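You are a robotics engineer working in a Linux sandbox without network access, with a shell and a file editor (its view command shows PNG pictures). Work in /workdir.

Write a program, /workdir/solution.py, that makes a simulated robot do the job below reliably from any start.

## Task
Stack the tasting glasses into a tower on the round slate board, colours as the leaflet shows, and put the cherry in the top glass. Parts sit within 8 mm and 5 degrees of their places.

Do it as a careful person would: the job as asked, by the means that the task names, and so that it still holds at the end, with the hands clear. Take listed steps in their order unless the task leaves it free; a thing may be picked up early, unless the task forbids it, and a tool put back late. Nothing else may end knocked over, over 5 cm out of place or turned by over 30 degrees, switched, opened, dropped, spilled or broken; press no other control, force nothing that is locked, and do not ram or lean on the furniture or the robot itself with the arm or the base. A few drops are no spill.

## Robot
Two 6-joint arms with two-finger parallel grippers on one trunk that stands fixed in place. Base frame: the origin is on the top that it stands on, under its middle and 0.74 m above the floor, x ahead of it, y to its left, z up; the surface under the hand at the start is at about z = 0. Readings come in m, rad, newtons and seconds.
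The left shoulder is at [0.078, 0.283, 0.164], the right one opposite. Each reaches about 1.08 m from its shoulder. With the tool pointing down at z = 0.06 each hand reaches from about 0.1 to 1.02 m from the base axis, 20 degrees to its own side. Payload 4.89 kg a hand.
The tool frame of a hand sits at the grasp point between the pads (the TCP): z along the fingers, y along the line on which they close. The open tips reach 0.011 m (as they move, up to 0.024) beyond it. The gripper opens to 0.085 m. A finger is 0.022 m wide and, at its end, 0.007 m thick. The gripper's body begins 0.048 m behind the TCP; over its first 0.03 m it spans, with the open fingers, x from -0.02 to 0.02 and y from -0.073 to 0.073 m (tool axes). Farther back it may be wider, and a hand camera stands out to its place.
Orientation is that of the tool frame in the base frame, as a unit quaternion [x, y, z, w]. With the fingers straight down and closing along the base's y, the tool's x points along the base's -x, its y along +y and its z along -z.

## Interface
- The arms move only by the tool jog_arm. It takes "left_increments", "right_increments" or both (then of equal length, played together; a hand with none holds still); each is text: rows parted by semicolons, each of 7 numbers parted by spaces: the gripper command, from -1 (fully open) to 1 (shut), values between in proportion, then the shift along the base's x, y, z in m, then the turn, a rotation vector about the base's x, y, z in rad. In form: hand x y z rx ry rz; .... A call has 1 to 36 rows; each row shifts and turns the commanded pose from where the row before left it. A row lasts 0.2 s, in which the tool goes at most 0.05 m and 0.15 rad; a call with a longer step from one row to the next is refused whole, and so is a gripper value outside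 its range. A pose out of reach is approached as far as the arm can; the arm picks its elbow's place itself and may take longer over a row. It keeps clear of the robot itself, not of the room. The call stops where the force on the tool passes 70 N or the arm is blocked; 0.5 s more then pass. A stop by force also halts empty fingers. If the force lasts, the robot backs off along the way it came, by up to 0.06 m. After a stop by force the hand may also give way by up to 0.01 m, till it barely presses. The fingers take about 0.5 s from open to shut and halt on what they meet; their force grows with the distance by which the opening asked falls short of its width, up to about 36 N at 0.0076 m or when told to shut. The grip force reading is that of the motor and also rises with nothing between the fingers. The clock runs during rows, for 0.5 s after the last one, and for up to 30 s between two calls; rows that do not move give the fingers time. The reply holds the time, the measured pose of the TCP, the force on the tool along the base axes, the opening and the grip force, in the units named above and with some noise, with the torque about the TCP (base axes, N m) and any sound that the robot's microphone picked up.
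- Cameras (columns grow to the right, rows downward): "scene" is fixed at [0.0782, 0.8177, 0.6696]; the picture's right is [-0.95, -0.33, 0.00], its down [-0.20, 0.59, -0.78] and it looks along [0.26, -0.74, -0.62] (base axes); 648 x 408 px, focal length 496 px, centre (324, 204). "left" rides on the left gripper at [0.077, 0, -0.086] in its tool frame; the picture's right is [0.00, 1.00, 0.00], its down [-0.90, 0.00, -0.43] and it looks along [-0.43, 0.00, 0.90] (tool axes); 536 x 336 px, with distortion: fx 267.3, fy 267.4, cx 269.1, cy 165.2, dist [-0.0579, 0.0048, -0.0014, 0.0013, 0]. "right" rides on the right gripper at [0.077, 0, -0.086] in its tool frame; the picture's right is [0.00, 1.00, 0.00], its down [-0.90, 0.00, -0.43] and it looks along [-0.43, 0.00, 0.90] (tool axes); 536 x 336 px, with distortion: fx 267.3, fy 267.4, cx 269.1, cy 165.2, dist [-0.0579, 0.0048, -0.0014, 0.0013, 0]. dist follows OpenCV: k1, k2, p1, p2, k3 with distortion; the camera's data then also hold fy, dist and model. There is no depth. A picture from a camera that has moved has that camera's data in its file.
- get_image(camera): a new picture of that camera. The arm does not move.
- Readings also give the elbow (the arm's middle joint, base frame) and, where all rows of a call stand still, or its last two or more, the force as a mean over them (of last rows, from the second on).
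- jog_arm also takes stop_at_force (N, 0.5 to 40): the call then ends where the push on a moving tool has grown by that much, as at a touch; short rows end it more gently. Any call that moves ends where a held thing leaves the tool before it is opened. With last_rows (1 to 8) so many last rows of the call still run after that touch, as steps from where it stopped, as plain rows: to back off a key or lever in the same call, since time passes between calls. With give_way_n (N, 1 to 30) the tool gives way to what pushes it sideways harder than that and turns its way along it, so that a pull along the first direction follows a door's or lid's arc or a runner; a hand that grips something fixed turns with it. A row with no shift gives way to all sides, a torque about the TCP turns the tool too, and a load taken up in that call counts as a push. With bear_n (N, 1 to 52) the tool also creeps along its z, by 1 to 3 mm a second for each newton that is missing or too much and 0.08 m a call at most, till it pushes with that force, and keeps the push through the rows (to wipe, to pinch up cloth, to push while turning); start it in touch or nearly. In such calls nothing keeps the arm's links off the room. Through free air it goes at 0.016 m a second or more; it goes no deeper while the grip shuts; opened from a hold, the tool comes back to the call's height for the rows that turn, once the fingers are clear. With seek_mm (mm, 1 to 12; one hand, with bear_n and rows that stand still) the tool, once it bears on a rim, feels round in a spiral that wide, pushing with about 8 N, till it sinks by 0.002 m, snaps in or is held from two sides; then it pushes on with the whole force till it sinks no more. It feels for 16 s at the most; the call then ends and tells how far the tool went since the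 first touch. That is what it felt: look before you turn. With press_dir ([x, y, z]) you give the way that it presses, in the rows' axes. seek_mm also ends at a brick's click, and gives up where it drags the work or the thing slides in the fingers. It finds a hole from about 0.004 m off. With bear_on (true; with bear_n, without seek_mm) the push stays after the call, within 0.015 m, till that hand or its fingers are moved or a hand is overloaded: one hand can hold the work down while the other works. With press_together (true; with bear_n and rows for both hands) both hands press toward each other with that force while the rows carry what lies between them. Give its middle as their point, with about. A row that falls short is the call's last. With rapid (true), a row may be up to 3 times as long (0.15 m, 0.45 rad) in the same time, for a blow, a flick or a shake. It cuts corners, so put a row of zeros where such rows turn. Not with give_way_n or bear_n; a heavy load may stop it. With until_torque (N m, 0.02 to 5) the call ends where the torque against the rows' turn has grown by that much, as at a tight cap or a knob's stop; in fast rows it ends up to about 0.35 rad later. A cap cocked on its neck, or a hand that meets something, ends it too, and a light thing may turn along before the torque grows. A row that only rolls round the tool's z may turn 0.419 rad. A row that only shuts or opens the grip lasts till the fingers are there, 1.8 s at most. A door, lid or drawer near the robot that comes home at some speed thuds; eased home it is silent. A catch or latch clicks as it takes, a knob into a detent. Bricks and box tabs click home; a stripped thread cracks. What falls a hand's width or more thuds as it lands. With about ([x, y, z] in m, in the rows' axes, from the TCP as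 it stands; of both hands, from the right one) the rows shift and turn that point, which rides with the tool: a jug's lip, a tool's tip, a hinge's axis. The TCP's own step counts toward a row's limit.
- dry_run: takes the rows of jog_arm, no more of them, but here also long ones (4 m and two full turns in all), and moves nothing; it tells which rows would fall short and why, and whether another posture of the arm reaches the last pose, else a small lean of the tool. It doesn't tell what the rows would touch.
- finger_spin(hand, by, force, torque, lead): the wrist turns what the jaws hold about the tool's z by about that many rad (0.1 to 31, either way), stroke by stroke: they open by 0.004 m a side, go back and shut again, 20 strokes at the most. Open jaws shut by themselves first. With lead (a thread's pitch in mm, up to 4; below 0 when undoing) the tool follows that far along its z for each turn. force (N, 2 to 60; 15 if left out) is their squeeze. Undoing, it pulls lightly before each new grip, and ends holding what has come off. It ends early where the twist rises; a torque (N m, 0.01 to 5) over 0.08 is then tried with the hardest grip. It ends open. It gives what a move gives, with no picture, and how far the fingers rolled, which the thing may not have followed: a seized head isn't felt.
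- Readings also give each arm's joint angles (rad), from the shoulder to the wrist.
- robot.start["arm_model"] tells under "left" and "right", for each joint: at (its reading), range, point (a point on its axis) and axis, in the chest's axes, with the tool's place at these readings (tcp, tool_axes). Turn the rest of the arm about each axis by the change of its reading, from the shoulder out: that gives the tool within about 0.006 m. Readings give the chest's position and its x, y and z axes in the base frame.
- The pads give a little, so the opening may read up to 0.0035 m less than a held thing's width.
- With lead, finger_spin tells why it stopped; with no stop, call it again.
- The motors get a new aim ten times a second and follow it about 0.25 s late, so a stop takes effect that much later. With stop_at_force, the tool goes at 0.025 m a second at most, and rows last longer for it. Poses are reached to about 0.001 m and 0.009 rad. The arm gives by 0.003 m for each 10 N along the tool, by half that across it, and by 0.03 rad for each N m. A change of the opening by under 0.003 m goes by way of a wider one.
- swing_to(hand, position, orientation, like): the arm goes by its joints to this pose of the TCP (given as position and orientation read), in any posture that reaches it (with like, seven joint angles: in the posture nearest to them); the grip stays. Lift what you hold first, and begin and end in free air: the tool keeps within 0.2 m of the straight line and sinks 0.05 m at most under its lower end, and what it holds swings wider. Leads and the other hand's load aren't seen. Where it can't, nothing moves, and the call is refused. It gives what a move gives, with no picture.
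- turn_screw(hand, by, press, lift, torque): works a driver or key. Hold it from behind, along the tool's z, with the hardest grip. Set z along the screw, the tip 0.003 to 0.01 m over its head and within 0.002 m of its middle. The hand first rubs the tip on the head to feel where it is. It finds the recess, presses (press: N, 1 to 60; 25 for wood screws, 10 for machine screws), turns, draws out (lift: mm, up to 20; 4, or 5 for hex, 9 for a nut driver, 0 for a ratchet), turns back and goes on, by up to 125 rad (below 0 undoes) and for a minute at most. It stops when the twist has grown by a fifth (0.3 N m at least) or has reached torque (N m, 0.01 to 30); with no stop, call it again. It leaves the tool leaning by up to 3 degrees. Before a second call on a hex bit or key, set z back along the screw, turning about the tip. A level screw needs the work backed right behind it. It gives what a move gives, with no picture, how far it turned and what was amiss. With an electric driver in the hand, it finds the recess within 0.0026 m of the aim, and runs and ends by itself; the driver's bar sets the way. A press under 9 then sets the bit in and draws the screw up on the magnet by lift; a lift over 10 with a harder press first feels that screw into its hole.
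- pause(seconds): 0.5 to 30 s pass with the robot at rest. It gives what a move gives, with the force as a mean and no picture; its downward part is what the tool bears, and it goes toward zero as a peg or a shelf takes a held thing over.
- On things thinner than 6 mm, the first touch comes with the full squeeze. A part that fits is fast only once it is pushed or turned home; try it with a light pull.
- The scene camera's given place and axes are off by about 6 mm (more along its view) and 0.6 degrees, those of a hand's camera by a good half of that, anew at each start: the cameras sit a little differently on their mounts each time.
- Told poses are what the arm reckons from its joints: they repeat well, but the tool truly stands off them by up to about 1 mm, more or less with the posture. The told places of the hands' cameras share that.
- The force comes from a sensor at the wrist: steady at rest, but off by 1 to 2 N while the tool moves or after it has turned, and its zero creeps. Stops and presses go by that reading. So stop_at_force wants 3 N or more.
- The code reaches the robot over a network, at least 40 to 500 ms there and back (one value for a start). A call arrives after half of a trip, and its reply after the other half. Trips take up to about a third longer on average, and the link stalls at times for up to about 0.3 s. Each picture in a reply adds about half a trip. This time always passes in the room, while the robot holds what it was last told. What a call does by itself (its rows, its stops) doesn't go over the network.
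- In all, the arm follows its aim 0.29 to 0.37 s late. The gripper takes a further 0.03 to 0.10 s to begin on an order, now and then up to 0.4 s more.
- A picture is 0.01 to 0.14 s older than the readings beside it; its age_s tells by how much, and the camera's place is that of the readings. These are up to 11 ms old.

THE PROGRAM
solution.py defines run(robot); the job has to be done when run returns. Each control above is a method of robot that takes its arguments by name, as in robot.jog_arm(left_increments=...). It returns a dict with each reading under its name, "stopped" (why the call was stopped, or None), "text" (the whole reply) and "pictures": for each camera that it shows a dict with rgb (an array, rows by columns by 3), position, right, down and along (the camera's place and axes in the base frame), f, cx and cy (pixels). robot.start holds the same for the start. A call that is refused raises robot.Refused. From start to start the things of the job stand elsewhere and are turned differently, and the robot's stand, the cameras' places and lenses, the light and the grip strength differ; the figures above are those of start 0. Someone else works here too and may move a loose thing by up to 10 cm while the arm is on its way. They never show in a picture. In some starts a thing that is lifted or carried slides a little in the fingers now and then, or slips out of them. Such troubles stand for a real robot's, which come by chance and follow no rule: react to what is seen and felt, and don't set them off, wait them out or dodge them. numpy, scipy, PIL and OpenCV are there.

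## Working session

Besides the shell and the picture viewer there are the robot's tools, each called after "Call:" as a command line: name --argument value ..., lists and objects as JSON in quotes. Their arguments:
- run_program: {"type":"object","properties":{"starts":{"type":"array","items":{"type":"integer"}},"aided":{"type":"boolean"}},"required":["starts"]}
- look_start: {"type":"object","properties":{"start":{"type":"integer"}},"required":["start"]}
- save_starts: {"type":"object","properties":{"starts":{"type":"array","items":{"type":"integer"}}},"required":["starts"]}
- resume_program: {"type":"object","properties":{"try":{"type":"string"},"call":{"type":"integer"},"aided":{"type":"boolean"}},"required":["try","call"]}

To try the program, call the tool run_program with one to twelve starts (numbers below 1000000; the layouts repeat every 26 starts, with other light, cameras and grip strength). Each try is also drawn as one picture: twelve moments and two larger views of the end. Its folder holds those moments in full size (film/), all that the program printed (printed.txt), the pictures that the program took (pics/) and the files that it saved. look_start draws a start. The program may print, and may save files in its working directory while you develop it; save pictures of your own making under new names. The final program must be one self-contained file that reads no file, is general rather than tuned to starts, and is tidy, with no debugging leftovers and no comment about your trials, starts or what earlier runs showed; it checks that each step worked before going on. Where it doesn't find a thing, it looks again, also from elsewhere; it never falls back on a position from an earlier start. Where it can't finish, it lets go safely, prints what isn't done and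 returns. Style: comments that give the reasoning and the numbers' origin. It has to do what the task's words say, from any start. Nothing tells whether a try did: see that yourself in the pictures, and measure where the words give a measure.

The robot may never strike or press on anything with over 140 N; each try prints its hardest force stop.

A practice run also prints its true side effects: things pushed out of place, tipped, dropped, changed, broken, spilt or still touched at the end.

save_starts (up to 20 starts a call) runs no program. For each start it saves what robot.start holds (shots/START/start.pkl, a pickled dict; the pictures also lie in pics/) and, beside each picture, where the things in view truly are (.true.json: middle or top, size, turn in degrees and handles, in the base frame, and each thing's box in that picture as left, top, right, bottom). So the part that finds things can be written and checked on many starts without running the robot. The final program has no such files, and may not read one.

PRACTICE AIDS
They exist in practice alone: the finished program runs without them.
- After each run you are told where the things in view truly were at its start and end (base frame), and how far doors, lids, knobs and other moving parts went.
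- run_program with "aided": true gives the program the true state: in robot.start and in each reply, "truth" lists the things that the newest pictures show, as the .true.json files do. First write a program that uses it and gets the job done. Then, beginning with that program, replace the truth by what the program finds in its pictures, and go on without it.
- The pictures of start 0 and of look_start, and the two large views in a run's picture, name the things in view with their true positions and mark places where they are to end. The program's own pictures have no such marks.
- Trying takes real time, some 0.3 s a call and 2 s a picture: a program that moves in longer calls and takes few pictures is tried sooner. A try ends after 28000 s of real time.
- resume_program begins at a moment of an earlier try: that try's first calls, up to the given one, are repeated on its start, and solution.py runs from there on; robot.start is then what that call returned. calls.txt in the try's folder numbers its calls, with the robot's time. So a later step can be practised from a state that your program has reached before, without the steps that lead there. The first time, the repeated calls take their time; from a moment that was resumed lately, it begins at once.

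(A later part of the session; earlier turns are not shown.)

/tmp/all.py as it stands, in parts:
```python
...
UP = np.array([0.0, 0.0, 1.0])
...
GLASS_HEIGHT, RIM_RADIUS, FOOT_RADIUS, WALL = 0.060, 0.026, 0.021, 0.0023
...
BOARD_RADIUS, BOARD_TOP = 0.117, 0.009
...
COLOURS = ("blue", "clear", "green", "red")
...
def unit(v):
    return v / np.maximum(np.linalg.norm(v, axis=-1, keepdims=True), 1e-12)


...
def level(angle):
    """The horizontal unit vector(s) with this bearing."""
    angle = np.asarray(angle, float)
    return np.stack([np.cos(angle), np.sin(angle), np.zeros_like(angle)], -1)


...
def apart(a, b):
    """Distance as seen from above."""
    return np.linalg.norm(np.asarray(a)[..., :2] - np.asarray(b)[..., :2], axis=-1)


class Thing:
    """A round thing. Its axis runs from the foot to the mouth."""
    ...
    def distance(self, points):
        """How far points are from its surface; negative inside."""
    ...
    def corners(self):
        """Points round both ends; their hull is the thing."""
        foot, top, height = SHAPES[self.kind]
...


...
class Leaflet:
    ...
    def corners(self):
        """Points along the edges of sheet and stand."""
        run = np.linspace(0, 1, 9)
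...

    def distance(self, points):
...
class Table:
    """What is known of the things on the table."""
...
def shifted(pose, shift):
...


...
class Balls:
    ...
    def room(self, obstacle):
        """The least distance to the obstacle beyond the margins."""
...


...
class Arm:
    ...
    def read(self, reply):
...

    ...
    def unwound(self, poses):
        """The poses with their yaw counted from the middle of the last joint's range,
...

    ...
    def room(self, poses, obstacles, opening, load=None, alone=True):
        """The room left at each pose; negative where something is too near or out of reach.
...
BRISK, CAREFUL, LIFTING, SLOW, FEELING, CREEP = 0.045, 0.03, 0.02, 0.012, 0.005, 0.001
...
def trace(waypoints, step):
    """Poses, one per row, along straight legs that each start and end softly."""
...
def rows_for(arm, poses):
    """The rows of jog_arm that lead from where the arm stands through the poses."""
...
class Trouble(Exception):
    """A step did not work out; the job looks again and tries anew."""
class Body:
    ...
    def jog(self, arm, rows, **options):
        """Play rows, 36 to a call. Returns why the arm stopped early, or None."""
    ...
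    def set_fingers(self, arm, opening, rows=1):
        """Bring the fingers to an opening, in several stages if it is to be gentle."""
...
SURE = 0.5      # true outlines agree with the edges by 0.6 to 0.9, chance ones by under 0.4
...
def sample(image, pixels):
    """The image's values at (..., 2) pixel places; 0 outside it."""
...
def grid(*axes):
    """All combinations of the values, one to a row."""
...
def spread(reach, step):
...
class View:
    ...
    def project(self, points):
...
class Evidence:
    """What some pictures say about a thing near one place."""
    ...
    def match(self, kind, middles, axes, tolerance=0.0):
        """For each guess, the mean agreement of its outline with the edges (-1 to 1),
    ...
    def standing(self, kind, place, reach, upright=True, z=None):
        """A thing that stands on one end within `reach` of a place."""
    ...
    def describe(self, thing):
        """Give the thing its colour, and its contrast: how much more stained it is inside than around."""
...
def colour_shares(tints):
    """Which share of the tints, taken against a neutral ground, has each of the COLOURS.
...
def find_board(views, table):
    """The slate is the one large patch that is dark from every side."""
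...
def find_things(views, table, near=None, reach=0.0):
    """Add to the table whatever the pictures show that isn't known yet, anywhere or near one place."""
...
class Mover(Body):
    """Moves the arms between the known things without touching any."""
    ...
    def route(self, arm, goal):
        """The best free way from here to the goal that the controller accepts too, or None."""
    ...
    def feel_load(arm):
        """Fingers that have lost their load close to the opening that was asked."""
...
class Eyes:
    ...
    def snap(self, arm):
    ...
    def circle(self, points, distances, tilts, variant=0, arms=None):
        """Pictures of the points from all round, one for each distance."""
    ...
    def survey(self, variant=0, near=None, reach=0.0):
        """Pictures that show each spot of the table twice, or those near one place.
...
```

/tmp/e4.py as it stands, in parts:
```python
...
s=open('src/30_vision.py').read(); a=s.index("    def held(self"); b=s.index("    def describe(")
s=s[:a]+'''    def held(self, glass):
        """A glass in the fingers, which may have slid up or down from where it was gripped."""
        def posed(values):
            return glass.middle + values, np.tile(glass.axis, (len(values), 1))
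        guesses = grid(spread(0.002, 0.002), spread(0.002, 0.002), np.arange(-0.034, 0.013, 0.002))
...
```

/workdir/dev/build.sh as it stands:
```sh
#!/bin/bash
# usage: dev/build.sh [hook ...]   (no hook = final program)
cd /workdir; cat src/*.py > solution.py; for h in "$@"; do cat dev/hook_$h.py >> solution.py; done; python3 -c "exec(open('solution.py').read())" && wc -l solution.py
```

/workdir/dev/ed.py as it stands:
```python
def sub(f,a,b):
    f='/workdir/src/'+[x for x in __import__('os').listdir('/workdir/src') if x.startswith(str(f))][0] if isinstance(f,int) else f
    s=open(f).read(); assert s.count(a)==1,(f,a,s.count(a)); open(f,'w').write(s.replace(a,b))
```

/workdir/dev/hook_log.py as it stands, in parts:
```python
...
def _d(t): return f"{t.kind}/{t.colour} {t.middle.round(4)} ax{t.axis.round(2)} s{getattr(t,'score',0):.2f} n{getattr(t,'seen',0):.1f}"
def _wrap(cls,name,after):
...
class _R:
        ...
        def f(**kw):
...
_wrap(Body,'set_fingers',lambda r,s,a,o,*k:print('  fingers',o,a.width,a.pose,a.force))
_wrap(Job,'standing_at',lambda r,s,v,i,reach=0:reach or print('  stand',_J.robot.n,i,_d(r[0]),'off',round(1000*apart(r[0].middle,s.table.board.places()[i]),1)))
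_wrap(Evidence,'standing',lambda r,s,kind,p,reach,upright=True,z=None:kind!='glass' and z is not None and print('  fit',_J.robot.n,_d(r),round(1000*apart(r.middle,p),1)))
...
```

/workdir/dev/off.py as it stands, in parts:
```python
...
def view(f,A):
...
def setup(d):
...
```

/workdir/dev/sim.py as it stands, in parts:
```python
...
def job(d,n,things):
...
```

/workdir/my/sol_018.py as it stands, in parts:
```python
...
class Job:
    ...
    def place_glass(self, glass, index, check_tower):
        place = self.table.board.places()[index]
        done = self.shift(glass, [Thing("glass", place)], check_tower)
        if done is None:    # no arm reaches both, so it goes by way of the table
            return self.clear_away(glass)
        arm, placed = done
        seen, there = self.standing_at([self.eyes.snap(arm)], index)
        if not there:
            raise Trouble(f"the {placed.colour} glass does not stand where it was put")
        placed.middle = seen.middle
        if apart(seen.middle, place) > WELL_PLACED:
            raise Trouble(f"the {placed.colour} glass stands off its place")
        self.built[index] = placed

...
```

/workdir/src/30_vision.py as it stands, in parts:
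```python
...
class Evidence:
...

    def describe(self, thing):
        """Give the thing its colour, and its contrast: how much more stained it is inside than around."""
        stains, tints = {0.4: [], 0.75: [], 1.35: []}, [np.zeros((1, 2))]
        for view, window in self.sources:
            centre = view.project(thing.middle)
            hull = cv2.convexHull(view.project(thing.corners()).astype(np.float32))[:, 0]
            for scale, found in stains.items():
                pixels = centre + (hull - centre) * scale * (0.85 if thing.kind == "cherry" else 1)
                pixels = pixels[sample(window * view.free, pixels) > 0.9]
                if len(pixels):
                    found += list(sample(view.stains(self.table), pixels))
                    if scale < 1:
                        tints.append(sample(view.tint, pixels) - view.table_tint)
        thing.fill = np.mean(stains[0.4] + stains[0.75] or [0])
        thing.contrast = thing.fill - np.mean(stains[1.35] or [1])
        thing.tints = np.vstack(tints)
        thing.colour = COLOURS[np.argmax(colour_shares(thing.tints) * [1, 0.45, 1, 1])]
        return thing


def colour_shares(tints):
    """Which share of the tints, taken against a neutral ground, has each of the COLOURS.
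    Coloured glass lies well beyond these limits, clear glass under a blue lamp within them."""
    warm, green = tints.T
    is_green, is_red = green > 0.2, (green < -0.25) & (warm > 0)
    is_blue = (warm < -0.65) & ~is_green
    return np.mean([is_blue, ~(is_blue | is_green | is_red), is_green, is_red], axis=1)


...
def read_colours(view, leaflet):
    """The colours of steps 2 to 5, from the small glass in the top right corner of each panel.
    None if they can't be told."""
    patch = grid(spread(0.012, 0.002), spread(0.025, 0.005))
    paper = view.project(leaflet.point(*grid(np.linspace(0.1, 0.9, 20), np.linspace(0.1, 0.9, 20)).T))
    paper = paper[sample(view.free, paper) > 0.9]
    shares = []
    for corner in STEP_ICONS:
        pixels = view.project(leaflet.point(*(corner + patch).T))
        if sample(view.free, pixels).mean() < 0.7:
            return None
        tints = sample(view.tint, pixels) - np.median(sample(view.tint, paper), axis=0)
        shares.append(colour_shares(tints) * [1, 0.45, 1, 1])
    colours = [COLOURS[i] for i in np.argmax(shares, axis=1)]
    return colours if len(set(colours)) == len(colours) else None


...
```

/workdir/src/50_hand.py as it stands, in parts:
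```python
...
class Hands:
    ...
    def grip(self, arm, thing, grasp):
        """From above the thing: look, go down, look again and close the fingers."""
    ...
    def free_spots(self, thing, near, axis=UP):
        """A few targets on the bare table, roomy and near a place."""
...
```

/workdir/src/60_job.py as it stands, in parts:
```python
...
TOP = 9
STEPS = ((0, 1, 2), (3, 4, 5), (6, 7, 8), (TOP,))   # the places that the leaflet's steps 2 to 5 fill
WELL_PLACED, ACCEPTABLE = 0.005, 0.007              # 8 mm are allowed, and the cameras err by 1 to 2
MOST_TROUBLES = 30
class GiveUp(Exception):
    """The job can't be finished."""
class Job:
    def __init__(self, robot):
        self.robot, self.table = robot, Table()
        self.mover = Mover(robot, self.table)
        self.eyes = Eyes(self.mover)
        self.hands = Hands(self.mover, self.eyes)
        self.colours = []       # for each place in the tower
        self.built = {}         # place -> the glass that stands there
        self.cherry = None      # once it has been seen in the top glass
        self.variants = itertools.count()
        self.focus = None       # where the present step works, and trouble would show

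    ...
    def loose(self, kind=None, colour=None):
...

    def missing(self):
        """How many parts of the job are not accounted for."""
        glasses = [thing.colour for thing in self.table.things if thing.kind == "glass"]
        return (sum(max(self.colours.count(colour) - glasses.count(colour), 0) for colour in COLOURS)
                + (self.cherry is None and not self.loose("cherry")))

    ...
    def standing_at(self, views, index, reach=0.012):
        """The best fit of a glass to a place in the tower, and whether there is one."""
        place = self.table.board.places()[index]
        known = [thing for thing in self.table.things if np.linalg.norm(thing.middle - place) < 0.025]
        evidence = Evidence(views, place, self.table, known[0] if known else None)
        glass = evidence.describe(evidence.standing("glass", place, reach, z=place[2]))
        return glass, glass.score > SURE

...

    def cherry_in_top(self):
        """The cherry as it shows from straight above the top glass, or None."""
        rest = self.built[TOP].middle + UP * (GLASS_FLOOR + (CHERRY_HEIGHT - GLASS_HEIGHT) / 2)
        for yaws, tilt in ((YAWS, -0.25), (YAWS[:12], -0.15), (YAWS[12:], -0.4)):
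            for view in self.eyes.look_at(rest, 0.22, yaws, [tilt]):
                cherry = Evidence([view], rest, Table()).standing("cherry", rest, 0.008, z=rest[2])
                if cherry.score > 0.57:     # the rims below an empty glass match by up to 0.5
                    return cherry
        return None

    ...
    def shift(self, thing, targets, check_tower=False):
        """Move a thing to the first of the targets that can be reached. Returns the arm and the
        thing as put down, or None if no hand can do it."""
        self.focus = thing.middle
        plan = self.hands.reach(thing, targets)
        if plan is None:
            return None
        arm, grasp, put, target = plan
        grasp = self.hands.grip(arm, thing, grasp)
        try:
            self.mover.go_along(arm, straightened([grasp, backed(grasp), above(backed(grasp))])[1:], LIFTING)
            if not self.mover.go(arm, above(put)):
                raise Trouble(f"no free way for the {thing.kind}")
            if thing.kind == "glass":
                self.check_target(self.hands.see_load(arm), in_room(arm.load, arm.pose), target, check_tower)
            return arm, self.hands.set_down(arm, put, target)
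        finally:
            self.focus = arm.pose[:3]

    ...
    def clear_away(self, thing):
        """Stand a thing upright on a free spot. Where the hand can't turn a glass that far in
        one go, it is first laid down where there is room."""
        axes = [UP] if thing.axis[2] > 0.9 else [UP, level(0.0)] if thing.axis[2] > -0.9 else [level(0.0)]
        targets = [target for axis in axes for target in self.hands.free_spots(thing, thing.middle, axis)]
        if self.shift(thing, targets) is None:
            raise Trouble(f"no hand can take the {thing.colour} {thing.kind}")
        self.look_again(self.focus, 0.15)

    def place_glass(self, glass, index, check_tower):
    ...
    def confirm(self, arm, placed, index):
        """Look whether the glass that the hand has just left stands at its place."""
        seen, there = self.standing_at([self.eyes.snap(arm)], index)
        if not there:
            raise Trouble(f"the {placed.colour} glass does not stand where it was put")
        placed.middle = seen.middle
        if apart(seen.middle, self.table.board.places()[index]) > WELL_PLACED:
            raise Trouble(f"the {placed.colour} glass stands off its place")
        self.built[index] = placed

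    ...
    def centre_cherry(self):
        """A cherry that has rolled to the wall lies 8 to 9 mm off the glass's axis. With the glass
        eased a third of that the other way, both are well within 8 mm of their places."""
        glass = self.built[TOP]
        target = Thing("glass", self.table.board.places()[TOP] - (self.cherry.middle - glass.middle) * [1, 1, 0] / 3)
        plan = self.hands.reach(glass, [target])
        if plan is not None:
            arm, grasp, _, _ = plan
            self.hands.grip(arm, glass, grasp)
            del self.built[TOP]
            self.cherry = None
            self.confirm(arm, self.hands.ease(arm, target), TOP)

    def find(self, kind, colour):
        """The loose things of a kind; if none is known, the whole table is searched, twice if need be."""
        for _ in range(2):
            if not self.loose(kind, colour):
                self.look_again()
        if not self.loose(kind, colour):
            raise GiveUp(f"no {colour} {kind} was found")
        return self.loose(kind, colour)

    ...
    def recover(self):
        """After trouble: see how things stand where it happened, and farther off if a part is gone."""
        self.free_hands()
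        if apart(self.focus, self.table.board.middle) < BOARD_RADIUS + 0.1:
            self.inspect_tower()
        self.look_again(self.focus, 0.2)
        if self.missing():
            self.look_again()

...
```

```bash
cd /workdir && cat > dev/hook_drop.py <<'EOF'


# ---- dev: let go of one load on the way, to practise the recovery (aided practice only) ----
import os as _os, re as _re
_S=int(_re.findall(r'start(\d+)',_os.getcwd())[-1]) if 'start' in _os.getcwd() else None
_CASES={0:(7,0.0),1:(9,0.0),2:(4,0.03),3:(6,0.04),4:(9,0.035),5:(8,0.02),6:(2,0.02),7:(7,0.07)}
_go=Mover.go; _done=[]
def _g(s,arm,goal):
    if arm.load is not None and not _done:
        k,short=_CASES[(_S if _S is not None else int(abs(_J.robot.start['left_position'][0])*1e4))%8]
        if len(_J.built)==k:
            _done.append(1); way=s.route(arm,goal)
            P=trace(arm.unwound([arm.pose,*way]),CAREFUL)
            d=apart(P,goal); n=len(P) if short==0 else np.nonzero(d>short)[0][-1]+1
            P=P[:n]
            if short: P=np.vstack([P,shifted(P[-1],unit((goal-P[-1])[:3]*[1,1,0])*(d[n-1]-short))])
            s.jog(arm,rows_for(arm,P[1:])); t=arm.asked
            s.set_fingers(arm,.06); s.jog(arm,np.zeros((3,6))); s.set_fingers(arm,t)
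            print('INJECT',k,short,arm.pose,arm.width); s.feel_load(arm)
    return _go(s,arm,goal)
Mover.go=_g
EOF
dev/build.sh log drop
```

```text
1951 solution.py
```

Call:
run_program --starts '[202,203,204,205,207]' --aided true

```text
start 202: the program ran to its end; ended at 629 s after 356 calls; force stops 0; side effects: none; picture: runs/023_start202/film.png
truly, at the start (base frame, m): round slate board middle [0.31, 0.06, 0.005], turned -90.0 degrees; blue tasting glass middle [0.451, 0.306, 0.03], turned 113.0 degrees; blue tasting glass middle [0.275, -0.187, 0.03], turned 174.0 degrees; blue tasting glass middle [0.232, 0.259, 0.03], turned 111.0 degrees; clear tasting glass middle [0.182, -0.119, 0.03], turned 149.0 degrees; clear tasting glass middle [0.317, 0.334, 0.03], turned -114.0 degrees; clear tasting glass middle [0.193, -0.236, 0.03], turned 163.0 degrees; green tasting glass middle [0.371, -0.229, 0.03], turned 140.0 degrees; green tasting glass middle [0.217, 0.409, 0.03], turned 69.0 degrees; green tasting glass middle [0.356, -0.148, 0.03], turned -4.0 degrees; red tasting glass middle [0.44, 0.225, 0.03], turned -82.0 degrees; leaflet middle [0.603, 0.068, 0.133], turned -90.0 degrees; cherry dish middle [0.35, -0.33, 0.006], turned -90.0 degrees
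truly, at the end (base frame, m): round slate board middle [0.31, 0.06, 0.005], turned -90.0 degrees; blue tasting glass middle [0.327, 0.091, 0.039], turned 113.0 degrees; blue tasting glass middle [0.329, 0.029, 0.039], turned 144.0 degrees; blue tasting glass middle [0.275, 0.06, 0.039], turned 111.0 degrees; clear tasting glass middle [0.274, -0.003, 0.039], turned 149.0 degrees; clear tasting glass middle [0.274, 0.122, 0.039], turned -114.0 degrees; clear tasting glass middle [0.383, 0.06, 0.039], turned 102.0 degrees; green tasting glass middle [0.293, 0.028, 0.099], turned 140.0 degrees; green tasting glass middle [0.292, 0.091, 0.099], turned 23.0 degrees; green tasting glass middle [0.346, 0.06, 0.099], turned -3.0 degrees; red tasting glass middle [0.31, 0.06, 0.159], turned -82.0 degrees

start 203: the program ran to its end; ended at 652 s after 378 calls; force stops 0; side effects: none; picture: runs/023_start203/film.png
truly, at the start (base frame, m): round slate board middle [0.195, 0.107, 0.005], turned 180.0 degrees; blue tasting glass middle [0.369, 0.261, 0.03], turned -170.0 degrees; blue tasting glass middle [0.215, -0.071, 0.03], turned -176.0 degrees; clear tasting glass middle [0.203, -0.247, 0.03], turned -121.0 degrees; clear tasting glass middle [0.198, 0.574, 0.03], turned 0.0 degrees; clear tasting glass middle [0.355, -0.169, 0.03], turned -102.0 degrees; green tasting glass middle [0.459, -0.077, 0.03], turned 57.0 degrees; green tasting glass middle [0.35, 0.362, 0.03], turned -28.0 degrees; green tasting glass middle [0.36, 0.09, 0.03], turned 104.0 degrees; cocktail cherry middle [0.256, -0.163, 0.01], turned 114.0 degrees; leaflet middle [0.594, 0.213, 0.133], turned -88.0 degrees; cherry dish middle [0.35, -0.28, 0.006], turned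 -90.0 degrees
truly, at the end (base frame, m): round slate board middle [0.195, 0.107, 0.005], turned 180.0 degrees; blue tasting glass middle [0.226, 0.09, 0.039], turned -171.0 degrees; blue tasting glass middle [0.165, 0.089, 0.039], turned -176.0 degrees; blue tasting glass middle [0.196, 0.143, 0.039], turned -128.0 degrees; clear tasting glass middle [0.196, 0.035, 0.039], turned -106.0 degrees; clear tasting glass middle [0.136, 0.143, 0.039], turned -60.0 degrees; clear tasting glass middle [0.257, 0.142, 0.039], turned -102.0 degrees; green tasting glass middle [0.459, -0.077, 0.03], turned 57.0 degrees; green tasting glass middle [0.188, 0.156, 0.099], turned -28.0 degrees; green tasting glass middle [0.36, 0.09, 0.03], turned 104.0 degrees; red tasting glass middle [0.188, 0.459, 0.03], turned -3.0 degrees; cocktail cherry middle [0.256, -0.163, 0.01], turned 114.0 degrees

start 204: the program ran to its end; ended at 832 s after 466 calls; force stops 0; side effects: none; picture: runs/023_start204/film.png
truly, at the start (base frame, m): round slate board middle [0.31, 0.11, 0.005], turned -90.0 degrees; blue tasting glass middle [0.125, 0.014, 0.03], turned 59.0 degrees; blue tasting glass middle [0.271, -0.141, 0.03], turned 28.0 degrees; blue tasting glass middle [0.39, 0.341, 0.03], turned 69.0 degrees; clear tasting glass middle [0.546, -0.166, 0.03], turned -142.0 degrees; clear tasting glass middle [0.206, 0.309, 0.03], turned 55.0 degrees; clear tasting glass middle [0.144, -0.313, 0.03], turned -42.0 degrees; green tasting glass middle [0.238, -0.049, 0.03], turned 81.0 degrees; green tasting glass middle [0.195, 0.41, 0.03], turned 5.0 degrees; green tasting glass middle [0.183, -0.156, 0.03], turned -168.0 degrees; red tasting glass middle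 [0.464, 0.431, 0.03], turned -178.0 degrees; cocktail cherry middle [0.385, -0.142, 0.01], turned -114.0 degrees; leaflet middle [0.609, 0.198, 0.133], turned -91.0 degrees; cherry dish middle [0.35, -0.28, 0.006], turned -90.0 degrees
truly, at the end (base frame, m): round slate board middle [0.31, 0.11, 0.005], turned -90.0 degrees; blue tasting glass middle [0.274, 0.109, 0.039], turned 59.0 degrees; blue tasting glass middle [0.328, 0.08, 0.039], turned 14.0 degrees; blue tasting glass middle [0.329, 0.14, 0.039], turned 69.0 degrees; clear tasting glass middle [0.384, 0.11, 0.039], turned -126.0 degrees; clear tasting glass middle [0.274, 0.171, 0.039], turned 55.0 degrees; clear tasting glass middle [0.275, 0.047, 0.039], turned -42.0 degrees; green tasting glass middle [0.294, 0.079, 0.099], turned 81.0 degrees; green tasting glass middle [0.292, 0.141, 0.099], turned -41.0 degrees; green tasting glass middle [0.347, 0.11, 0.099], turned -168.0 degrees; red tasting glass middle [0.334, 0.135, 0.159], turned 177.0 degrees; cocktail cherry middle [0.385, -0.142, 0.01], turned -114.0 degrees; bitters bottle middle [0.14, -0.9, 0.041], turned -90.0 degrees; cherry jar middle [0.13, -0.99, 0.035], turned -90.0 degrees; jigger box middle [0.225, -0.94, 0.037], turned -82.0 degrees

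start 205: the program ran to its end; ended at 682 s after 439 calls; force stops 0; side effects: none; picture: runs/023_start205/film.png
truly, at the start (base frame, m): round slate board middle [0.244, 0.024, 0.005], turned -5.0 degrees; blue tasting glass middle [0.266, 0.296, 0.03], turned -96.0 degrees; blue tasting glass middle [0.355, -0.206, 0.03], turned -55.0 degrees; blue tasting glass middle [0.068, 0.163, 0.03], turned 18.0 degrees; clear tasting glass middle [0.254, -0.241, 0.03], turned 164.0 degrees; clear tasting glass middle [0.383, 0.27, 0.03], turned 11.0 degrees; clear tasting glass middle [0.05, -0.166, 0.03], turned -176.0 degrees; green tasting glass middle [0.145, -0.205, 0.03], turned -86.0 degrees; green tasting glass middle [0.306, 0.447, 0.03], turned -61.0 degrees; green tasting glass middle [0.426, -0.086, 0.03], turned -154.0 degrees; red tasting glass middle [0.507, 0.355, 0.03], turned 134.0 degrees; cocktail cherry middle [0.211, -0.156, 0.01], turned 116.0 degrees; cherry dish middle [0.35, -0.38, 0.006], turned -90.0 degrees; leaflet middle [0.588, -0.003, 0.133], turned -90.0 degrees
truly, at the end (base frame, m): round slate board middle [0.244, 0.024, 0.005], turned -5.0 degrees; blue tasting glass middle [0.276, 0.04, 0.039], turned -96.0 degrees; blue tasting glass middle [0.241, -0.012, 0.039], turned -50.0 degrees; blue tasting glass middle [0.214, 0.045, 0.039], turned 17.0 degrees; clear tasting glass middle [0.303, -0.018, 0.039], turned 164.0 degrees; clear tasting glass middle [0.249, 0.096, 0.039], turned 11.0 degrees; clear tasting glass middle [0.179, -0.005, 0.039], turned -177.0 degrees; green tasting glass middle [0.197, -0.001, 0.099], turned -88.0 degrees; green tasting glass middle [0.246, 0.06, 0.099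], turned -61.0 degrees; green tasting glass middle [0.274, 0.004, 0.099], turned -154.0 degrees; red tasting glass middle [0.507, 0.355, 0.03], turned 134.0 degrees; cocktail cherry middle [0.211, -0.156, 0.01], turned 116.0 degrees; cherry dish middle [0.35, -0.38, 0.006], turned -90.0 degrees

start 207: the program ran to its end; ended at 1370 s after 854 calls; force stops 0; side effects: none; picture: runs/023_start207/film.png
truly, at the start (base frame, m): round slate board middle [0.331, -0.034, 0.005], turned -94.0 degrees; blue tasting glass middle [0.39, 0.183, 0.03], turned 45.0 degrees; blue tasting glass middle [0.273, 0.157, 0.03], turned -91.0 degrees; clear tasting glass middle [0.1, 0.014, 0.03], turned -69.0 degrees; clear tasting glass middle [0.035, -0.16, 0.03], turned -112.0 degrees; green tasting glass middle [0.135, 0.112, 0.03], turned 178.0 degrees; green tasting glass middle [0.276, -0.266, 0.03], turned 13.0 degrees; red tasting glass middle [0.156, 0.206, 0.03], turned 167.0 degrees; cocktail cherry middle [0.398, -0.296, 0.01], turned -144.0 degrees; leaflet middle [0.582, -0.021, 0.133], turned -92.0 degrees; cherry dish middle [0.35, -0.38, 0.006], turned -90.0 degrees
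truly, at the end (base frame, m): round slate board middle [0.331, -0.034, 0.005], turned -94.0 degrees; blue tasting glass middle [0.353, -0.004, 0.039], turned 45.0 degrees; blue tasting glass middle [0.348, -0.066, 0.039], turned -155.0 degrees; blue tasting glass middle [0.296, -0.03, 0.039], turned -80.0 degrees; clear tasting glass middle [0.3, 0.031, 0.039], turned 21.0 degrees; clear tasting glass middle [0.404, -0.039, 0.039], turned -27.0 degrees; clear tasting glass middle [0.29, -0.089, 0.041], turned -142.0 degrees; green tasting glass middle [0.317, -0.002, 0.099], turned 178.0 degrees; green tasting glass middle [0.31, -0.131, 0.039], turned 12.0 degrees; red tasting glass middle [0.156, 0.206, 0.03], turned 167.0 degrees; cocktail cherry middle [0.398, -0.296, 0.01], turned -144.0 degrees; cherry dish middle [0.35, -0.38, 0.006], turned -90.0 degrees
```

```bash
cd /workdir && for s in 203 204 205 207; do echo "=== $s"; sed -n '/INJECT/,$p' runs/023_start$s/log.txt | grep -v "fingers\|refit\|fit .* board" | awk '!/stand /||/s0\.[5-9]/' | sed 's/ax\[0. 0. 1.\] //' | cut -c1-120 > /tmp/l$s.txt; grep -v "stand \|found " /tmp/l$s.txt | head -12;  tail -2 /tmp/l$s.txt; done; python3 - <<'EOF'
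import cv2,numpy as np
ims=[cv2.imread(f'/workdir/runs/023_start{s}/film.png')[600:,:640] for s in (203,204,205,207)]
cv2.imwrite('/tmp/a.png',np.vstack([np.hstack(ims[:2]),np.hstack(ims[2:])]))
EOF
```

```text
=== 203
INJECT 6 0.04 [ 0.189   0.1566  0.1603 -0.5258  0.0021] 0.04
Looking again: the glass is not in the left hand
survey 3 (2, array([0.189 , 0.1566, 0.1603]), 0.2) call 237 t 419.1
survey 14 (3, None, 0.0) call 283 t 489.4
survey 14 (4, None, 0.0) call 331 t 565.0
survey 13 (5, None, 0.0) call 374 t 640.9
Not done: no blue glass was found. 5 of 10 glasses are in place, and the cherry is not seen in the top glass.
cpu 69.076475195
Not done: no blue glass was found. 5 of 10 glasses are in place, and the cherry is not seen in the top glass.
cpu 69.076475195
=== 204
INJECT 9 0.035 [ 0.3346  0.1349  0.2703 -4.1888 -0.0047] 0.04
Looking again: the glass is not in the left hand
survey 3 (3, array([0.3346, 0.1349, 0.2703]), 0.2) call 326 t 593.7
survey 14 (4, None, 0.0) call 372 t 658.8
survey 13 (5, None, 0.0) call 414 t 731.2
survey 14 (6, None, 0.0) call 462 t 813.7
Not done: no blue glass was found. 3 of 10 glasses are in place, and the cherry is not seen in the top glass.
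cpu 97.971785442
Not done: no blue glass was found. 3 of 10 glasses are in place, and the cherry is not seen in the top glass.
cpu 97.971785442
=== 205
INJECT 8 0.02 [ 0.1976 -0.0052  0.1608  0.5302  0.0019] 0.04
Looking again: the glass is not in the left hand
survey 4 (3, array([ 0.1976, -0.0052,  0.1608]), 0.2) call 299 t 479.3
survey 14 (4, None, 0.0) call 344 t 544.0
survey 14 (5, None, 0.0) call 389 t 605.5
survey 14 (6, None, 0.0) call 435 t 671.4
Not done: no green glass was found. 8 of 10 glasses are in place, and the cherry is not seen in the top glass.
cpu 49.699487784
Not done: no green glass was found. 8 of 10 glasses are in place, and the cherry is not seen in the top glass.
cpu 49.699487784
=== 207
INJECT 7 0.07 [ 0.3117 -0.1337  0.16   -1.3098 -0.0024] 0.0399
Looking again: the glass is not in the right hand
survey 3 (4, array([ 0.3117, -0.1337,  0.16  ]), 0.2) call 280 t 462.8
reach 280 462.8 glass/clear [ 0.289  -0.0845  0.039 ] s0.61 n1.8 None
reach 280 462.8 glass/clear [ 0.289  -0.0845  0.039 ] s0.61 n1.8 None
Looking again: no hand can take the clear glass
survey 3 (6, array([ 0.289 , -0.0845,  0.039 ]), 0.2) call 301 t 493.5
reach 301 493.5 glass/clear [ 0.2885 -0.086   0.039 ] s0.71 n1.8 None
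reach 301 493.5 glass/clear [ 0.2885 -0.086   0.039 ] s0.71 n1.8 None
Looking again: no hand can take the clear glass
survey 3 (8, array([ 0.2885, -0.086 ,  0.039 ]), 0.2) call 322 t 528.5
reach 322 528.5 glass/clear [ 0.2886 -0.0859  0.039 ] s0.72 n1.6 None
Not done: too much went wrong. 6 of 10 glasses are in place, and the cherry is not seen in the top glass.
cpu 145.855035802
```

```bash
cd /workdir && for s in 203 204 205 207; do echo "=== $s"; sed -n '/INJECT/,$p' runs/023_start$s/log.txt | grep  "stand \|found " | sed 's/ax\[0. 0. 1.\] //' | cut -c1-90 | head -12; done; ls runs/023_start207/p2[5-8]*.pkl runs/023_start204/p3[01]*.pkl runs/023_start203/p2[12]*.pkl runs/023_start205/p2[78]*.pkl | tr '\n' ' '
```

```text
=== 203
  stand 228 9 glass/blue [0.2058 0.0972 0.159 ] s0.14 n2.5 off 14.3
  stand 228 8 glass/blue [0.2065 0.0839 0.099 ] s0.11 n2.6 off 17.0
  stand 228 7 glass/green [0.1754 0.1402 0.099 ] s0.13 n2.7 off 18.8
  stand 228 6 glass/clear [0.2404 0.1328 0.099 ] s0.20 n2.8 off 16.1
  stand 228 5 glass/clear [0.1954 0.0356 0.039 ] s0.85 n2.1 off 0.4
  stand 228 4 glass/clear [0.1357 0.1427 0.039 ] s0.76 n2.2 off 2.3
  stand 228 3 glass/clear [0.2557 0.1414 0.039 ] s0.90 n1.8 off 2.2
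  stand 228 2 glass/green [0.1929 0.1483 0.039 ] s0.53 n2.5 off 6.0
  stand 228 1 glass/blue [0.227  0.0895 0.039 ] s0.91 n2.0 off 0.9
  stand 228 0 glass/blue [0.165  0.0882 0.039 ] s0.91 n2.3 off 1.3
  found 237 glass/green [0.3603 0.09   0.03  ] s0.83 n2.4
  found 283 dish/clear [ 0.3492 -0.2796  0.0065] s0.71 n4.9
=== 204
  stand 317 9 glass/red [0.314  0.1213 0.159 ] s0.17 n2.7 off 11.9
  stand 317 8 glass/green [0.2942 0.0797 0.099 ] s0.78 n2.6 off 1.9
  stand 317 7 glass/green [0.2927 0.1424 0.099 ] s0.71 n2.4 off 1.6
  stand 317 6 glass/red [0.3473 0.1109 0.099 ] s0.50 n2.4 off 1.5
  stand 317 5 glass/clear [0.2747 0.0473 0.039 ] s0.82 n1.2 off 0.5
  stand 317 4 glass/clear [0.2737 0.1723 0.039 ] s0.83 n1.2 off 0.7
  stand 317 3 glass/green [0.3826 0.1116 0.039 ] s0.26 n2.1 off 1.5
  stand 317 2 glass/red [0.3315 0.1488 0.039 ] s0.31 n2.2 off 8.5
  stand 317 1 glass/red [0.3303 0.0808 0.039 ] s0.46 n1.5 off 2.7
  stand 317 0 glass/blue [0.2727 0.1096 0.039 ] s0.85 n1.0 off 1.8
  found 372 dish/clear [ 0.3501 -0.2788  0.0065] s0.77 n4.6
  found 372 cherry/red [ 0.3851 -0.1415  0.01  ] s0.90 n3.2
=== 205
  stand 283 9 glass/blue [0.2305 0.0331 0.159 ] s0.20 n2.5 off 15.5
  stand 283 8 glass/green [0.2747 0.0039 0.099 ] s0.85 n2.7 off 2.0
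  stand 283 7 glass/green [ 0.1974 -0.0017  0.099 ] s0.87 n2.5 off 17.3
  stand 283 6 glass/green [0.2462 0.061  0.099 ] s0.85 n2.1 off 1.0
  stand 283 5 glass/clear [ 0.3034 -0.0172  0.039 ] s0.80 n0.9 off 1.5
  stand 283 4 glass/clear [ 0.1786 -0.0042  0.039 ] s0.72 n0.7 off 2.0
  stand 283 3 glass/clear [0.2497 0.0962 0.039 ] s0.83 n1.1 off 0.7
  stand 283 2 glass/blue [0.2144 0.0447 0.039 ] s0.88 n1.2 off 0.5
  stand 283 1 glass/blue [0.2784 0.0406 0.039 ] s0.85 n1.0 off 2.9
  stand 283 0 glass/blue [ 0.2423 -0.0106  0.039 ] s0.87 n1.3 off 2.1
  found 299 cherry/red [ 0.21   -0.1564  0.01  ] s0.95 n4.0
  found 344 dish/clear [ 0.3481 -0.3793  0.0065] s0.78 n5.5
=== 207
  stand 271 9 glass/blue [ 0.3314 -0.0249  0.159 ] s0.09 n3.1 off 8.5
  stand 271 8 glass/blue [ 0.3543 -0.0506  0.099 ] s0.20 n2.4 off 19.7
  stand 271 7 glass/clear [ 0.2991 -0.0733  0.099 ] s0.16 n2.8 off 16.2
  stand 271 6 glass/green [ 0.3169 -0.0017  0.099 ] s0.81 n2.5 off 1.1
  stand 271 5 glass/clear [ 0.404  -0.0389  0.039 ] s0.83 n2.2 off 1.1
  stand 271 4 glass/clear [ 0.2885 -0.0854  0.039 ] s0.71 n2.3 off 7.8
  stand 271 3 glass/clear [0.3005 0.0318 0.039 ] s0.81 n1.3 off 0.8
  stand 271 2 glass/blue [ 0.2967 -0.0308  0.039 ] s0.87 n1.3 off 0.8
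  stand 271 1 glass/blue [ 0.3536 -0.0039  0.039 ] s0.85 n1.3 off 2.0
  stand 271 0 glass/blue [ 0.3485 -0.066   0.039 ] s0.89 n2.1 off 1.3
  found 280 glass/clear [ 0.289  -0.0845  0.039 ] s0.61 n1.8
  found 280 glass/green [ 0.3105 -0.1315  0.039 ] s0.87 n1.9
runs/023_start203/p219.pkl runs/023_start203/p222.pkl runs/023_start203/p225.pkl runs/023_start203/p228.pkl runs/023_start204/p308.pkl runs/023_start204/p311.pkl runs/023_start204/p314.pkl runs/023_start204/p317.pkl runs/023_start205/p274.pkl runs/023_start205/p277.pkl runs/023_start205/p280.pkl runs/023_start205/p283.pkl runs/023_start205/p286.pkl runs/023_start207/p251.pkl runs/023_start207/p262.pkl runs/023_start207/p265.pkl runs/023_start207/p268.pkl runs/023_start207/p271.pkl runs/023_start207/p274.pkl runs/023_start207/p277.pkl runs/023_start207/p280.pkl runs/023_start207/p283.pkl runs/023_start207/p286.pkl runs/023_start207/p289.pkl 
```

```bash
cd /workdir && cat > /tmp/e7.py <<'EOF'
import sys; sys.path.insert(0,'/workdir/dev')
from ed import sub
s=open('/workdir/src/60_job.py').read()
a=s.index('    def missing(self):'); b=s.index('    def cherry_in_top(self):')
new='''    def lacking(self):
        """For each of the COLOURS, whether a glass of it is not accounted for."""
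        glasses = [thing.colour for thing in self.table.things if thing.kind == "glass"]
        return np.array([glasses.count(colour) < self.colours.count(colour) for colour in COLOURS])

    def part_missing(self):
        return self.lacking().any() or (self.cherry is None and not self.loose("cherry"))

    def in_tower(self, thing):
        """Whether a thing is a glass that stands in or on the tower, at its place or not."""
        return (thing.kind == "glass" and thing.axis[2] > 0.9
                and apart(thing.middle, self.table.board.middle) < TOWER_RADIUS)

    def look_again(self, near=None, reach=0.0):
        """Replace what is known of the things outside the tower, everywhere or near one place, by a fresh look."""
        views = self.eyes.survey(next(self.variants), near, reach)
        for thing in self.loose():
            shown = any(sample(view.free, view.project(thing.corners())).mean() > 0.8 for view in views)
            if not self.in_tower(thing) and (near is None or (shown and apart(thing.middle, near) < reach)):
                self.table.things.remove(thing)
        if views:
            find_things(views, self.table, near, reach + 0.05)

    def standing_at(self, views, place, reach=0.012):
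        """The glass that fits best near a place in the tower."""
        known = [thing for thing in self.table.things if np.linalg.norm(thing.middle - place) < 0.025]
        evidence = Evidence(views, place, self.table, known[0] if known else None)
        # Other glasses show through it, so a colour that is lacking is favoured.
        return evidence.describe(evidence.standing("glass", place, reach, z=place[2]), 1 + 1.5 * self.lacking())

    def standing_astray(self, views, z):
        """A glass not yet known that stands anywhere on this tier, as one does that has slipped onto it, or None."""
        middle, overhead = np.r_[self.table.board.middle[:2], z], Table()
        overhead.board = self.table.board
        overhead.things = [thing for thing in self.table.things if thing.middle[2] > z + 0.03]
        spots = middle + grid(*[spread(TOWER_RADIUS, 0.004)] * 2, [0])
        spots = spots[np.all([apart(spots, middle) < TOWER_RADIUS]
                             + [thing.distance(spots) > 0.02 for thing in self.table.things], axis=0)]
        if not len(spots):
            return None
        scores, _ = Evidence(views, middle, overhead).match("glass", spots, np.tile(UP, (len(spots), 1)), 0.0024)
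        glass = self.standing_at(views, spots[scores.argmax()], 0.004)
        return glass if glass.score > SURE + 0.1 and glass.seen > 0.8 else None

    def board_moved(self, views, tolerance):
        board = self.table.board
        seen = Evidence(views, board.middle, self.table, board).standing("board", board.middle, 0.008, z=BOARD_TOP / 2)
        return seen.seen > 0.3 and (seen.score < 0.3 or apart(seen.middle, board.middle) > tolerance)

    def tower_disturbed(self, view):
        """Whether a picture that was taken on the way speaks against the board or the glasses on it."""
        glasses = [self.standing_at([view], glass.middle, 0.004) for glass in self.built.values()]
        return self.board_moved([view], 0.005) or any(glass.seen > 0.6 and glass.score < 0.35 for glass in glasses)

    def inspect_place(self, views, index):
        table, place = self.table, self.table.board.places()[index]
        glass = self.standing_at(views, place)
        if glass.seen < 0.3:
            return
        known = self.built.pop(index, None)
        if known is not None:
            table.things.remove(known)
            if apart(glass.middle, known.middle) < 0.006:
                # Others now tint it or half hide it; it showed better when it was put down.
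                glass.colour = known.colour
                glass.middle = known.middle if glass.seen < 0.33 * len(views) else glass.middle
        if glass.score > SURE:
            table.things.append(glass)
            if glass.colour == self.colours[index] and apart(glass.middle, place) < ACCEPTABLE:
                self.built[index] = glass

    def inspect_tower(self):
        """Look at the board from all round and take stock of what stands on it. True if all is as thought."""
        table, before = self.table, set(self.built)
        views = self.eyes.circle(table.board.places(), (0.31,) * 4, (0.0, 0.2, -0.2), next(self.variants))
        if len(views) < 2:
            raise Trouble("the tower can't be seen")
        if self.board_moved(views, 0.003):
            table.board = find_board(views, Table()) or table.board
        for thing in filter(self.in_tower, self.loose()):
            table.things.remove(thing)
        places = table.board.places()
        for tier in TIERS[::-1]:    # from the top down, since the upper glasses hide the lower ones
            for index in tier:
                self.inspect_place(views, index)
            for _ in tier:
                glass = self.standing_astray(views, places[tier[0], 2])
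                if glass is None:
                    break
                table.things.append(glass)
        for index in sorted(self.built):    # a glass only counts while all that bear it do
            bearers = np.nonzero((apart(places, places[index]) < 0.04) & (places[:, 2] < places[index, 2] - 0.03))[0]
            if not set(bearers) <= set(self.built):
                del self.built[index]
        self.cherry = self.cherry if TOP in self.built else None
        return set(self.built) == before

'''
open('/workdir/src/60_job.py','w').write(s[:a]+new+s[b:])
sub(60,'''WELL_PLACED,''' + ''' ACCEPTABLE = 0.005''','''TIERS = (STEPS[0] + STEPS[1], STEPS[2], STEPS[3])
TOWER_RADIUS = 0.09                                 # out to here a glass can stand on the corner glasses
WELL_PLACED, ACCEPTABLE = 0.005''')
sub(60,'''        seen, there = self.standing_at([self.eyes.snap(arm)], index)
        if not there:
''','''        place = self.table.board.places()[index]
        seen = self.standing_at([self.eyes.snap(arm)], place)
        if seen.score < SURE:
''')
sub(60,'''        if apart(seen.middle, self.table.board.places()[index]) > WELL_PLACED:''','''        if apart(seen.middle, place) > WELL_PLACED:''')
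s=open('/workdir/src/60_job.py').read().replace('self.missing()','self.part_missing()'); open('/workdir/src/60_job.py','w').write(s)
sub(60,'''        """Stand a thing upright on a free spot. Where the hand can't turn a glass that far in
        one go, it is first laid down where there is room."""
        axes = [UP] if thing.axis[2] > 0.9 else [UP, level(0.0)] if thing.axis[2] > -0.9 else [level(0.0)]
        targets = [target for axis in axes for target in self.hands.free_spots(thing, thing.middle, axis)]
        if self.shift(thing, targets) is None:
            raise Trouble(f"no hand can take the {thing.colour} {thing.kind}")
        self.look_again(self.focus, 0.15)
''','''        """Stand a thing upright on a free spot or, if the fingers can't get at it, a glass beside it.
        Where the hand can't turn a glass that far in one go, it is first laid down where there is room."""
        glasses = [glass for glass in self.table.things if glass.kind == "glass" and glass is not thing]
        beside = [glass for glass in glasses if apart(glass.middle, thing.middle) < 0.085
                  and not any(other.distance(glass.middle + UP * GLASS_HEIGHT) < RIM_RADIUS
                              for other in (thing, *glasses))]
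        beside.sort(key=lambda glass: (glass in self.built.values(), -apart(glass.middle, self.table.board.middle)))
        for each in (thing, *beside):
            axes = [UP] if each.axis[2] > 0.9 else [UP, level(0.0)] if each.axis[2] > -0.9 else [level(0.0)]
            if self.shift(each, [spot for axis in axes for spot in self.hands.free_spots(each, each.middle, axis)]):
                return self.look_again(self.focus, 0.15)
        raise Trouble(f"no hand can take the {thing.colour} {thing.kind}")
''')
sub(60,'''        grasp = self.hands.grip(arm, thing, grasp)
        try:
''','''        self.built = {index: glass for index, glass in self.built.items() if glass is not thing}
        grasp = self.hands.grip(arm, thing, grasp)
        try:
''')
sub(60,'''            self.hands.grip(arm, glass, grasp)
            del self.built[TOP]
            self.cherry = None
''','''            del self.built[TOP]
            self.cherry = None
            self.hands.grip(arm, glass, grasp)
''')
sub(60,'''        """The loose things of a kind; if none is known, the whole table is searched, twice if need be."""
        for _ in range(2):
            if not self.loose(kind, colour):
                self.look_again()
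        if not self.loose(kind, colour):
            raise GiveUp(f"no {colour} {kind} was found")
''','''        """The loose things of a kind; if none is known, table and tower are searched, twice if need be."""
        for _ in range(2):
            if not self.loose(kind, colour):
                self.look_again()
            if not self.loose(kind, colour) and not self.inspect_tower():
                raise Trouble("the tower is not as it was")
        if not self.loose(kind, colour):
            raise GiveUp(f"no {colour} {kind} was found")
''')
sub(30,'''    def describe(self, thing):''','''    def describe(self, thing, favour=1.0):''')
sub(30,'''        thing.tints = np.vstack(tints)
        thing.colour = COLOURS[np.argmax(colour_shares(thing.tints) * [1, 0.45, 1, 1])]
''','''        thing.colour = COLOURS[np.argmax(colour_votes(np.vstack(tints)) * favour)]
''')
sub(30,'''def colour_shares(tints):
    """Which share of the tints, taken against a neutral ground, has each of the COLOURS.
    Coloured glass lies well beyond these limits, clear glass under a blue lamp within them."""
''','''def colour_votes(tints):
    """How much the tints, taken against a neutral ground, speak for each of the COLOURS.
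    Coloured glass lies well beyond these limits, clear glass under a blue lamp within them.
    Untinted spots count for less, since even a coloured glass has a clear base."""
''')
sub(30,'''is_green, is_red], axis=1)
''','''is_green, is_red], axis=1) * [1, 0.45, 1, 1]
''')
sub(30,'''    shares = []
    for corner''','''    colours = []
    for corner''')
sub(30,'''        shares.append(colour_shares(tints) * [1, 0.45, 1, 1])
    colours = [COLOURS[i] for i in np.argmax(shares, axis=1)]
''','''        colours.append(COLOURS[colour_votes(tints).argmax()])
''')
sub('/workdir/dev/hook_log.py',"""_wrap(Job,'standing_at',lambda r,s,v,i,reach=0:reach or print('  stand',_J.robot.n,i,_d(r[0]),'off',round(1000*apart(r[0].middle,s.table.board.places()[i]),1)))""",
"""_wrap(Job,'standing_at',lambda r,s,v,p,reach=0:reach or print('  stand',_J.robot.n,np.linalg.norm(s.table.board.places()-p,axis=1).argmin(),_d(r),'off',round(1000*apart(r.middle,p),1)))
_wrap(Job,'standing_astray',lambda r,*a:r and print('  found astray',_J.robot.n,_d(r)))""")
EOF
python3 /tmp/e7.py && dev/build.sh log drop && cat dev/sim.py
```

```text
1993 solution.py
# offline planner sandbox: a Job with a fake robot, state taken from a run's picture pickle
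exec(open('dev/off.py').read())
exec(compile(open('src/50_hand.py').read(),'src/50_hand.py','exec')); exec(compile(open('src/60_job.py').read(),'src/60_job.py','exec'))
import re
class Fake:
    start=ST
    class Refused(Exception): pass
    def dry_run(s,**k): return {'text':''}
def job(d,n,things):
    J=Job(Fake()); A,T=setup(d); J.table.board,J.table.leaflet=T.board,T.leaflet
    r=pickle.load(open(f'{d}/p{n:03d}.pkl','rb'))
    for a in J.mover.arms: a.pose,a.width=r['arms'][a.name][:2]
    J.table.things=[Thing('glass',[*p,.03][:3]) if not isinstance(p,int) else Thing('glass',T.board.places()[p]) for p in things]
    return J
def parts(J,arm,poses,opening,load=None,ignore=None):
    poses=np.atleast_2d(poses); slack,upper,fore,head=arm.posture(poses); hand=hand_balls(opening).carried(poses); o=J.mover.other(arm); w=upper+fore+head+hand
    return dict(slack=slack,col=(head+hand).room(arm.column),up=(head+hand).room(upper),fore=hand.room(fore),ocol=w.room(o.column),obody=w.room(o.body()),
      things=arm.room(poses,[s for s in J.table.solids() if s is not ignore],opening,load,False),mast=w.room(MAST))
```

```bash
cd /workdir && cat > dev/t_inspect.py <<'EOF'
exec(open('dev/sim.py').read())
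import os
COL=['blue']*3+['clear']*3+['green']*3+['red']
def test(d,n,built,show):
    fs=sorted(int(f[-7:-4]) for f in glob.glob(d+'/p[0-9][0-9][0-9].pkl')); fs=[f for f in fs if f<=n][-4:]
    J=job(d,n,[]); J.colours=COL; A,T=setup(d); V=[view(f'{d}/p{f:03d}.pkl',A) for f in fs]
    for i in built:
        J.built[i]=Thing('glass',T.board.places()[i],colour=COL[i]); J.table.things.append(J.built[i])
    J.eyes.circle=lambda *a,**k:V
    S=[]; f=J.standing_at
    def g(v,p,reach=.012):
        r=f(v,p,reach)
        if reach==.004: S.append((round(r.score,2),round(r.seen,1)))
        return r
    J.standing_at=g
    t=time.time(); ok=J.inspect_tower()
    print(d[5:],n,ok,len(J.built),' '.join(f'{a}/{b}' for a,b in S),[(t.colour,t.middle.round(3)) for t in J.loose()],round(time.time()-t,1))
if __name__=='__main__':
  for d,n,b in (('203',228,range(6)),('204',317,range(9)),('205',283,[0,1,2,3,4,5,6,8]),('207',271,range(7))): test('runs/023_start'+d,n,b,1)
  for d in sorted(glob.glob('runs/02[12]_*')):
    L=open(d+'/log.txt').read()
    if 'tower stands' in L: test(d,int(re.findall(r'stand (\d+)',L)[-1]),range(10),0)
  test('runs/022_start120',199,[0,1,2,3,5],0)
EOF
python3 dev/t_inspect.py
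```

```text
023_start203 228 True 6 0.22/3.0 0.88/3.0 0.28/2.7 0.06/2.7 [('green', array([0.188, 0.156, 0.099]))] 1.9
023_start204 317 True 9 0.87/2.8 0.21/1.2 0.15/1.9 [('red', array([0.334, 0.136, 0.159]))] 1.6
023_start205 283 True 8 0.2/2.5 0.11/3.2 0.08/1.0 [('green', array([ 0.197, -0.002,  0.099]))] 1.6
023_start207 271 False 6 0.15/2.9 0.25/2.2 0.9/2.6 0.09/2.6 [('clear', array([ 0.289, -0.085,  0.039])), ('green', array([ 0.311, -0.131,  0.039]))] 2.0
021_start44 371 True 10 0.14/2.6 0.11/2.8 0.1/2.3 [] 1.9
021_start47 388 True 10 0.14/2.5 0.11/2.8 0.08/1.9 [] 1.9
021_start55 320 True 10 0.12/2.8 0.08/2.7 0.1/2.0 [] 1.9
021_start57 337 True 10 0.15/3.3 0.12/2.1 0.2/2.1 [] 1.9
021_start61 324 True 10 0.11/3.5 0.11/3.1 0.08/2.5 [] 1.9
021_start67 351 True 10 0.1/2.5 0.09/3.3 0.13/1.8 [] 1.8
021_start68 330 True 10 0.11/2.7 0.12/2.6 0.08/2.3 [] 1.4
021_start78 312 True 10 0.17/2.8 0.08/2.3 0.16/2.4 [] 1.5
021_start80 310 True 10 0.1/2.5 0.08/2.1 0.15/2.3 [] 1.5
022_start104 315 True 10 0.15/2.6 0.1/1.9 0.11/2.1 [] 1.4
022_start106 309 True 10 0.12/2.5 0.14/3.1 0.12/2.5 [] 1.3
022_start107 304 True 10 0.11/3.0 0.12/2.3 0.14/1.9 [] 1.4
022_start109 310 True 10 0.07/2.9 0.08/2.5 0.09/2.0 [] 1.5
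022_start113 328 True 10 0.1/3.1 0.12/3.0 0.08/2.0 [] 1.5
022_start119 331 True 10 0.11/2.8 0.11/3.2 0.09/2.1 [] 1.5
022_start120 366 True 10 0.11/2.8 0.1/2.6 0.08/1.6 [] 1.7
022_start73 338 True 10 0.12/3.0 0.09/2.6 0.13/2.0 [] 1.8
022_start96 333 True 10 0.11/2.8 0.12/2.7 0.1/2.0 [] 1.7
022_start99 353 True 10 0.14/2.8 0.12/2.9 0.11/2.3 [] 1.9
022_start120 199 True 5 0.14/2.4 0.33/2.5 0.17/2.1 [] 1.6
```

```bash
cd /workdir && python3 - <<'EOF'
import sys; sys.path.insert(0,'/workdir/dev')
from ed import sub
sub(60,'glass.score > SURE + 0.1 and glass.seen > 0.8','glass.score > SURE and glass.seen > 0.8')
EOF
dev/build.sh log drop
cat > dev/drill.sh <<'EOF'
#!/bin/bash
for d in $(ls -d /workdir/runs/$1*); do echo "=== $(basename $d)"; sed -n '/INJECT/,$p' $d/log.txt | grep -E "INJECT|STOP|Looking|Not done|stands|astray|Error|None$|hands are" | sed 's/ax\[0. 0. 1.\] //' | cut -c1-130 > /tmp/l.txt; head -${2:-7} /tmp/l.txt; [ $(wc -l < /tmp/l.txt) -gt ${2:-7} ] && echo "... $(wc -l < /tmp/l.txt)" && tail -1 /tmp/l.txt; done; true
EOF
chmod +x dev/drill.sh
```

```text
1993 solution.py
```

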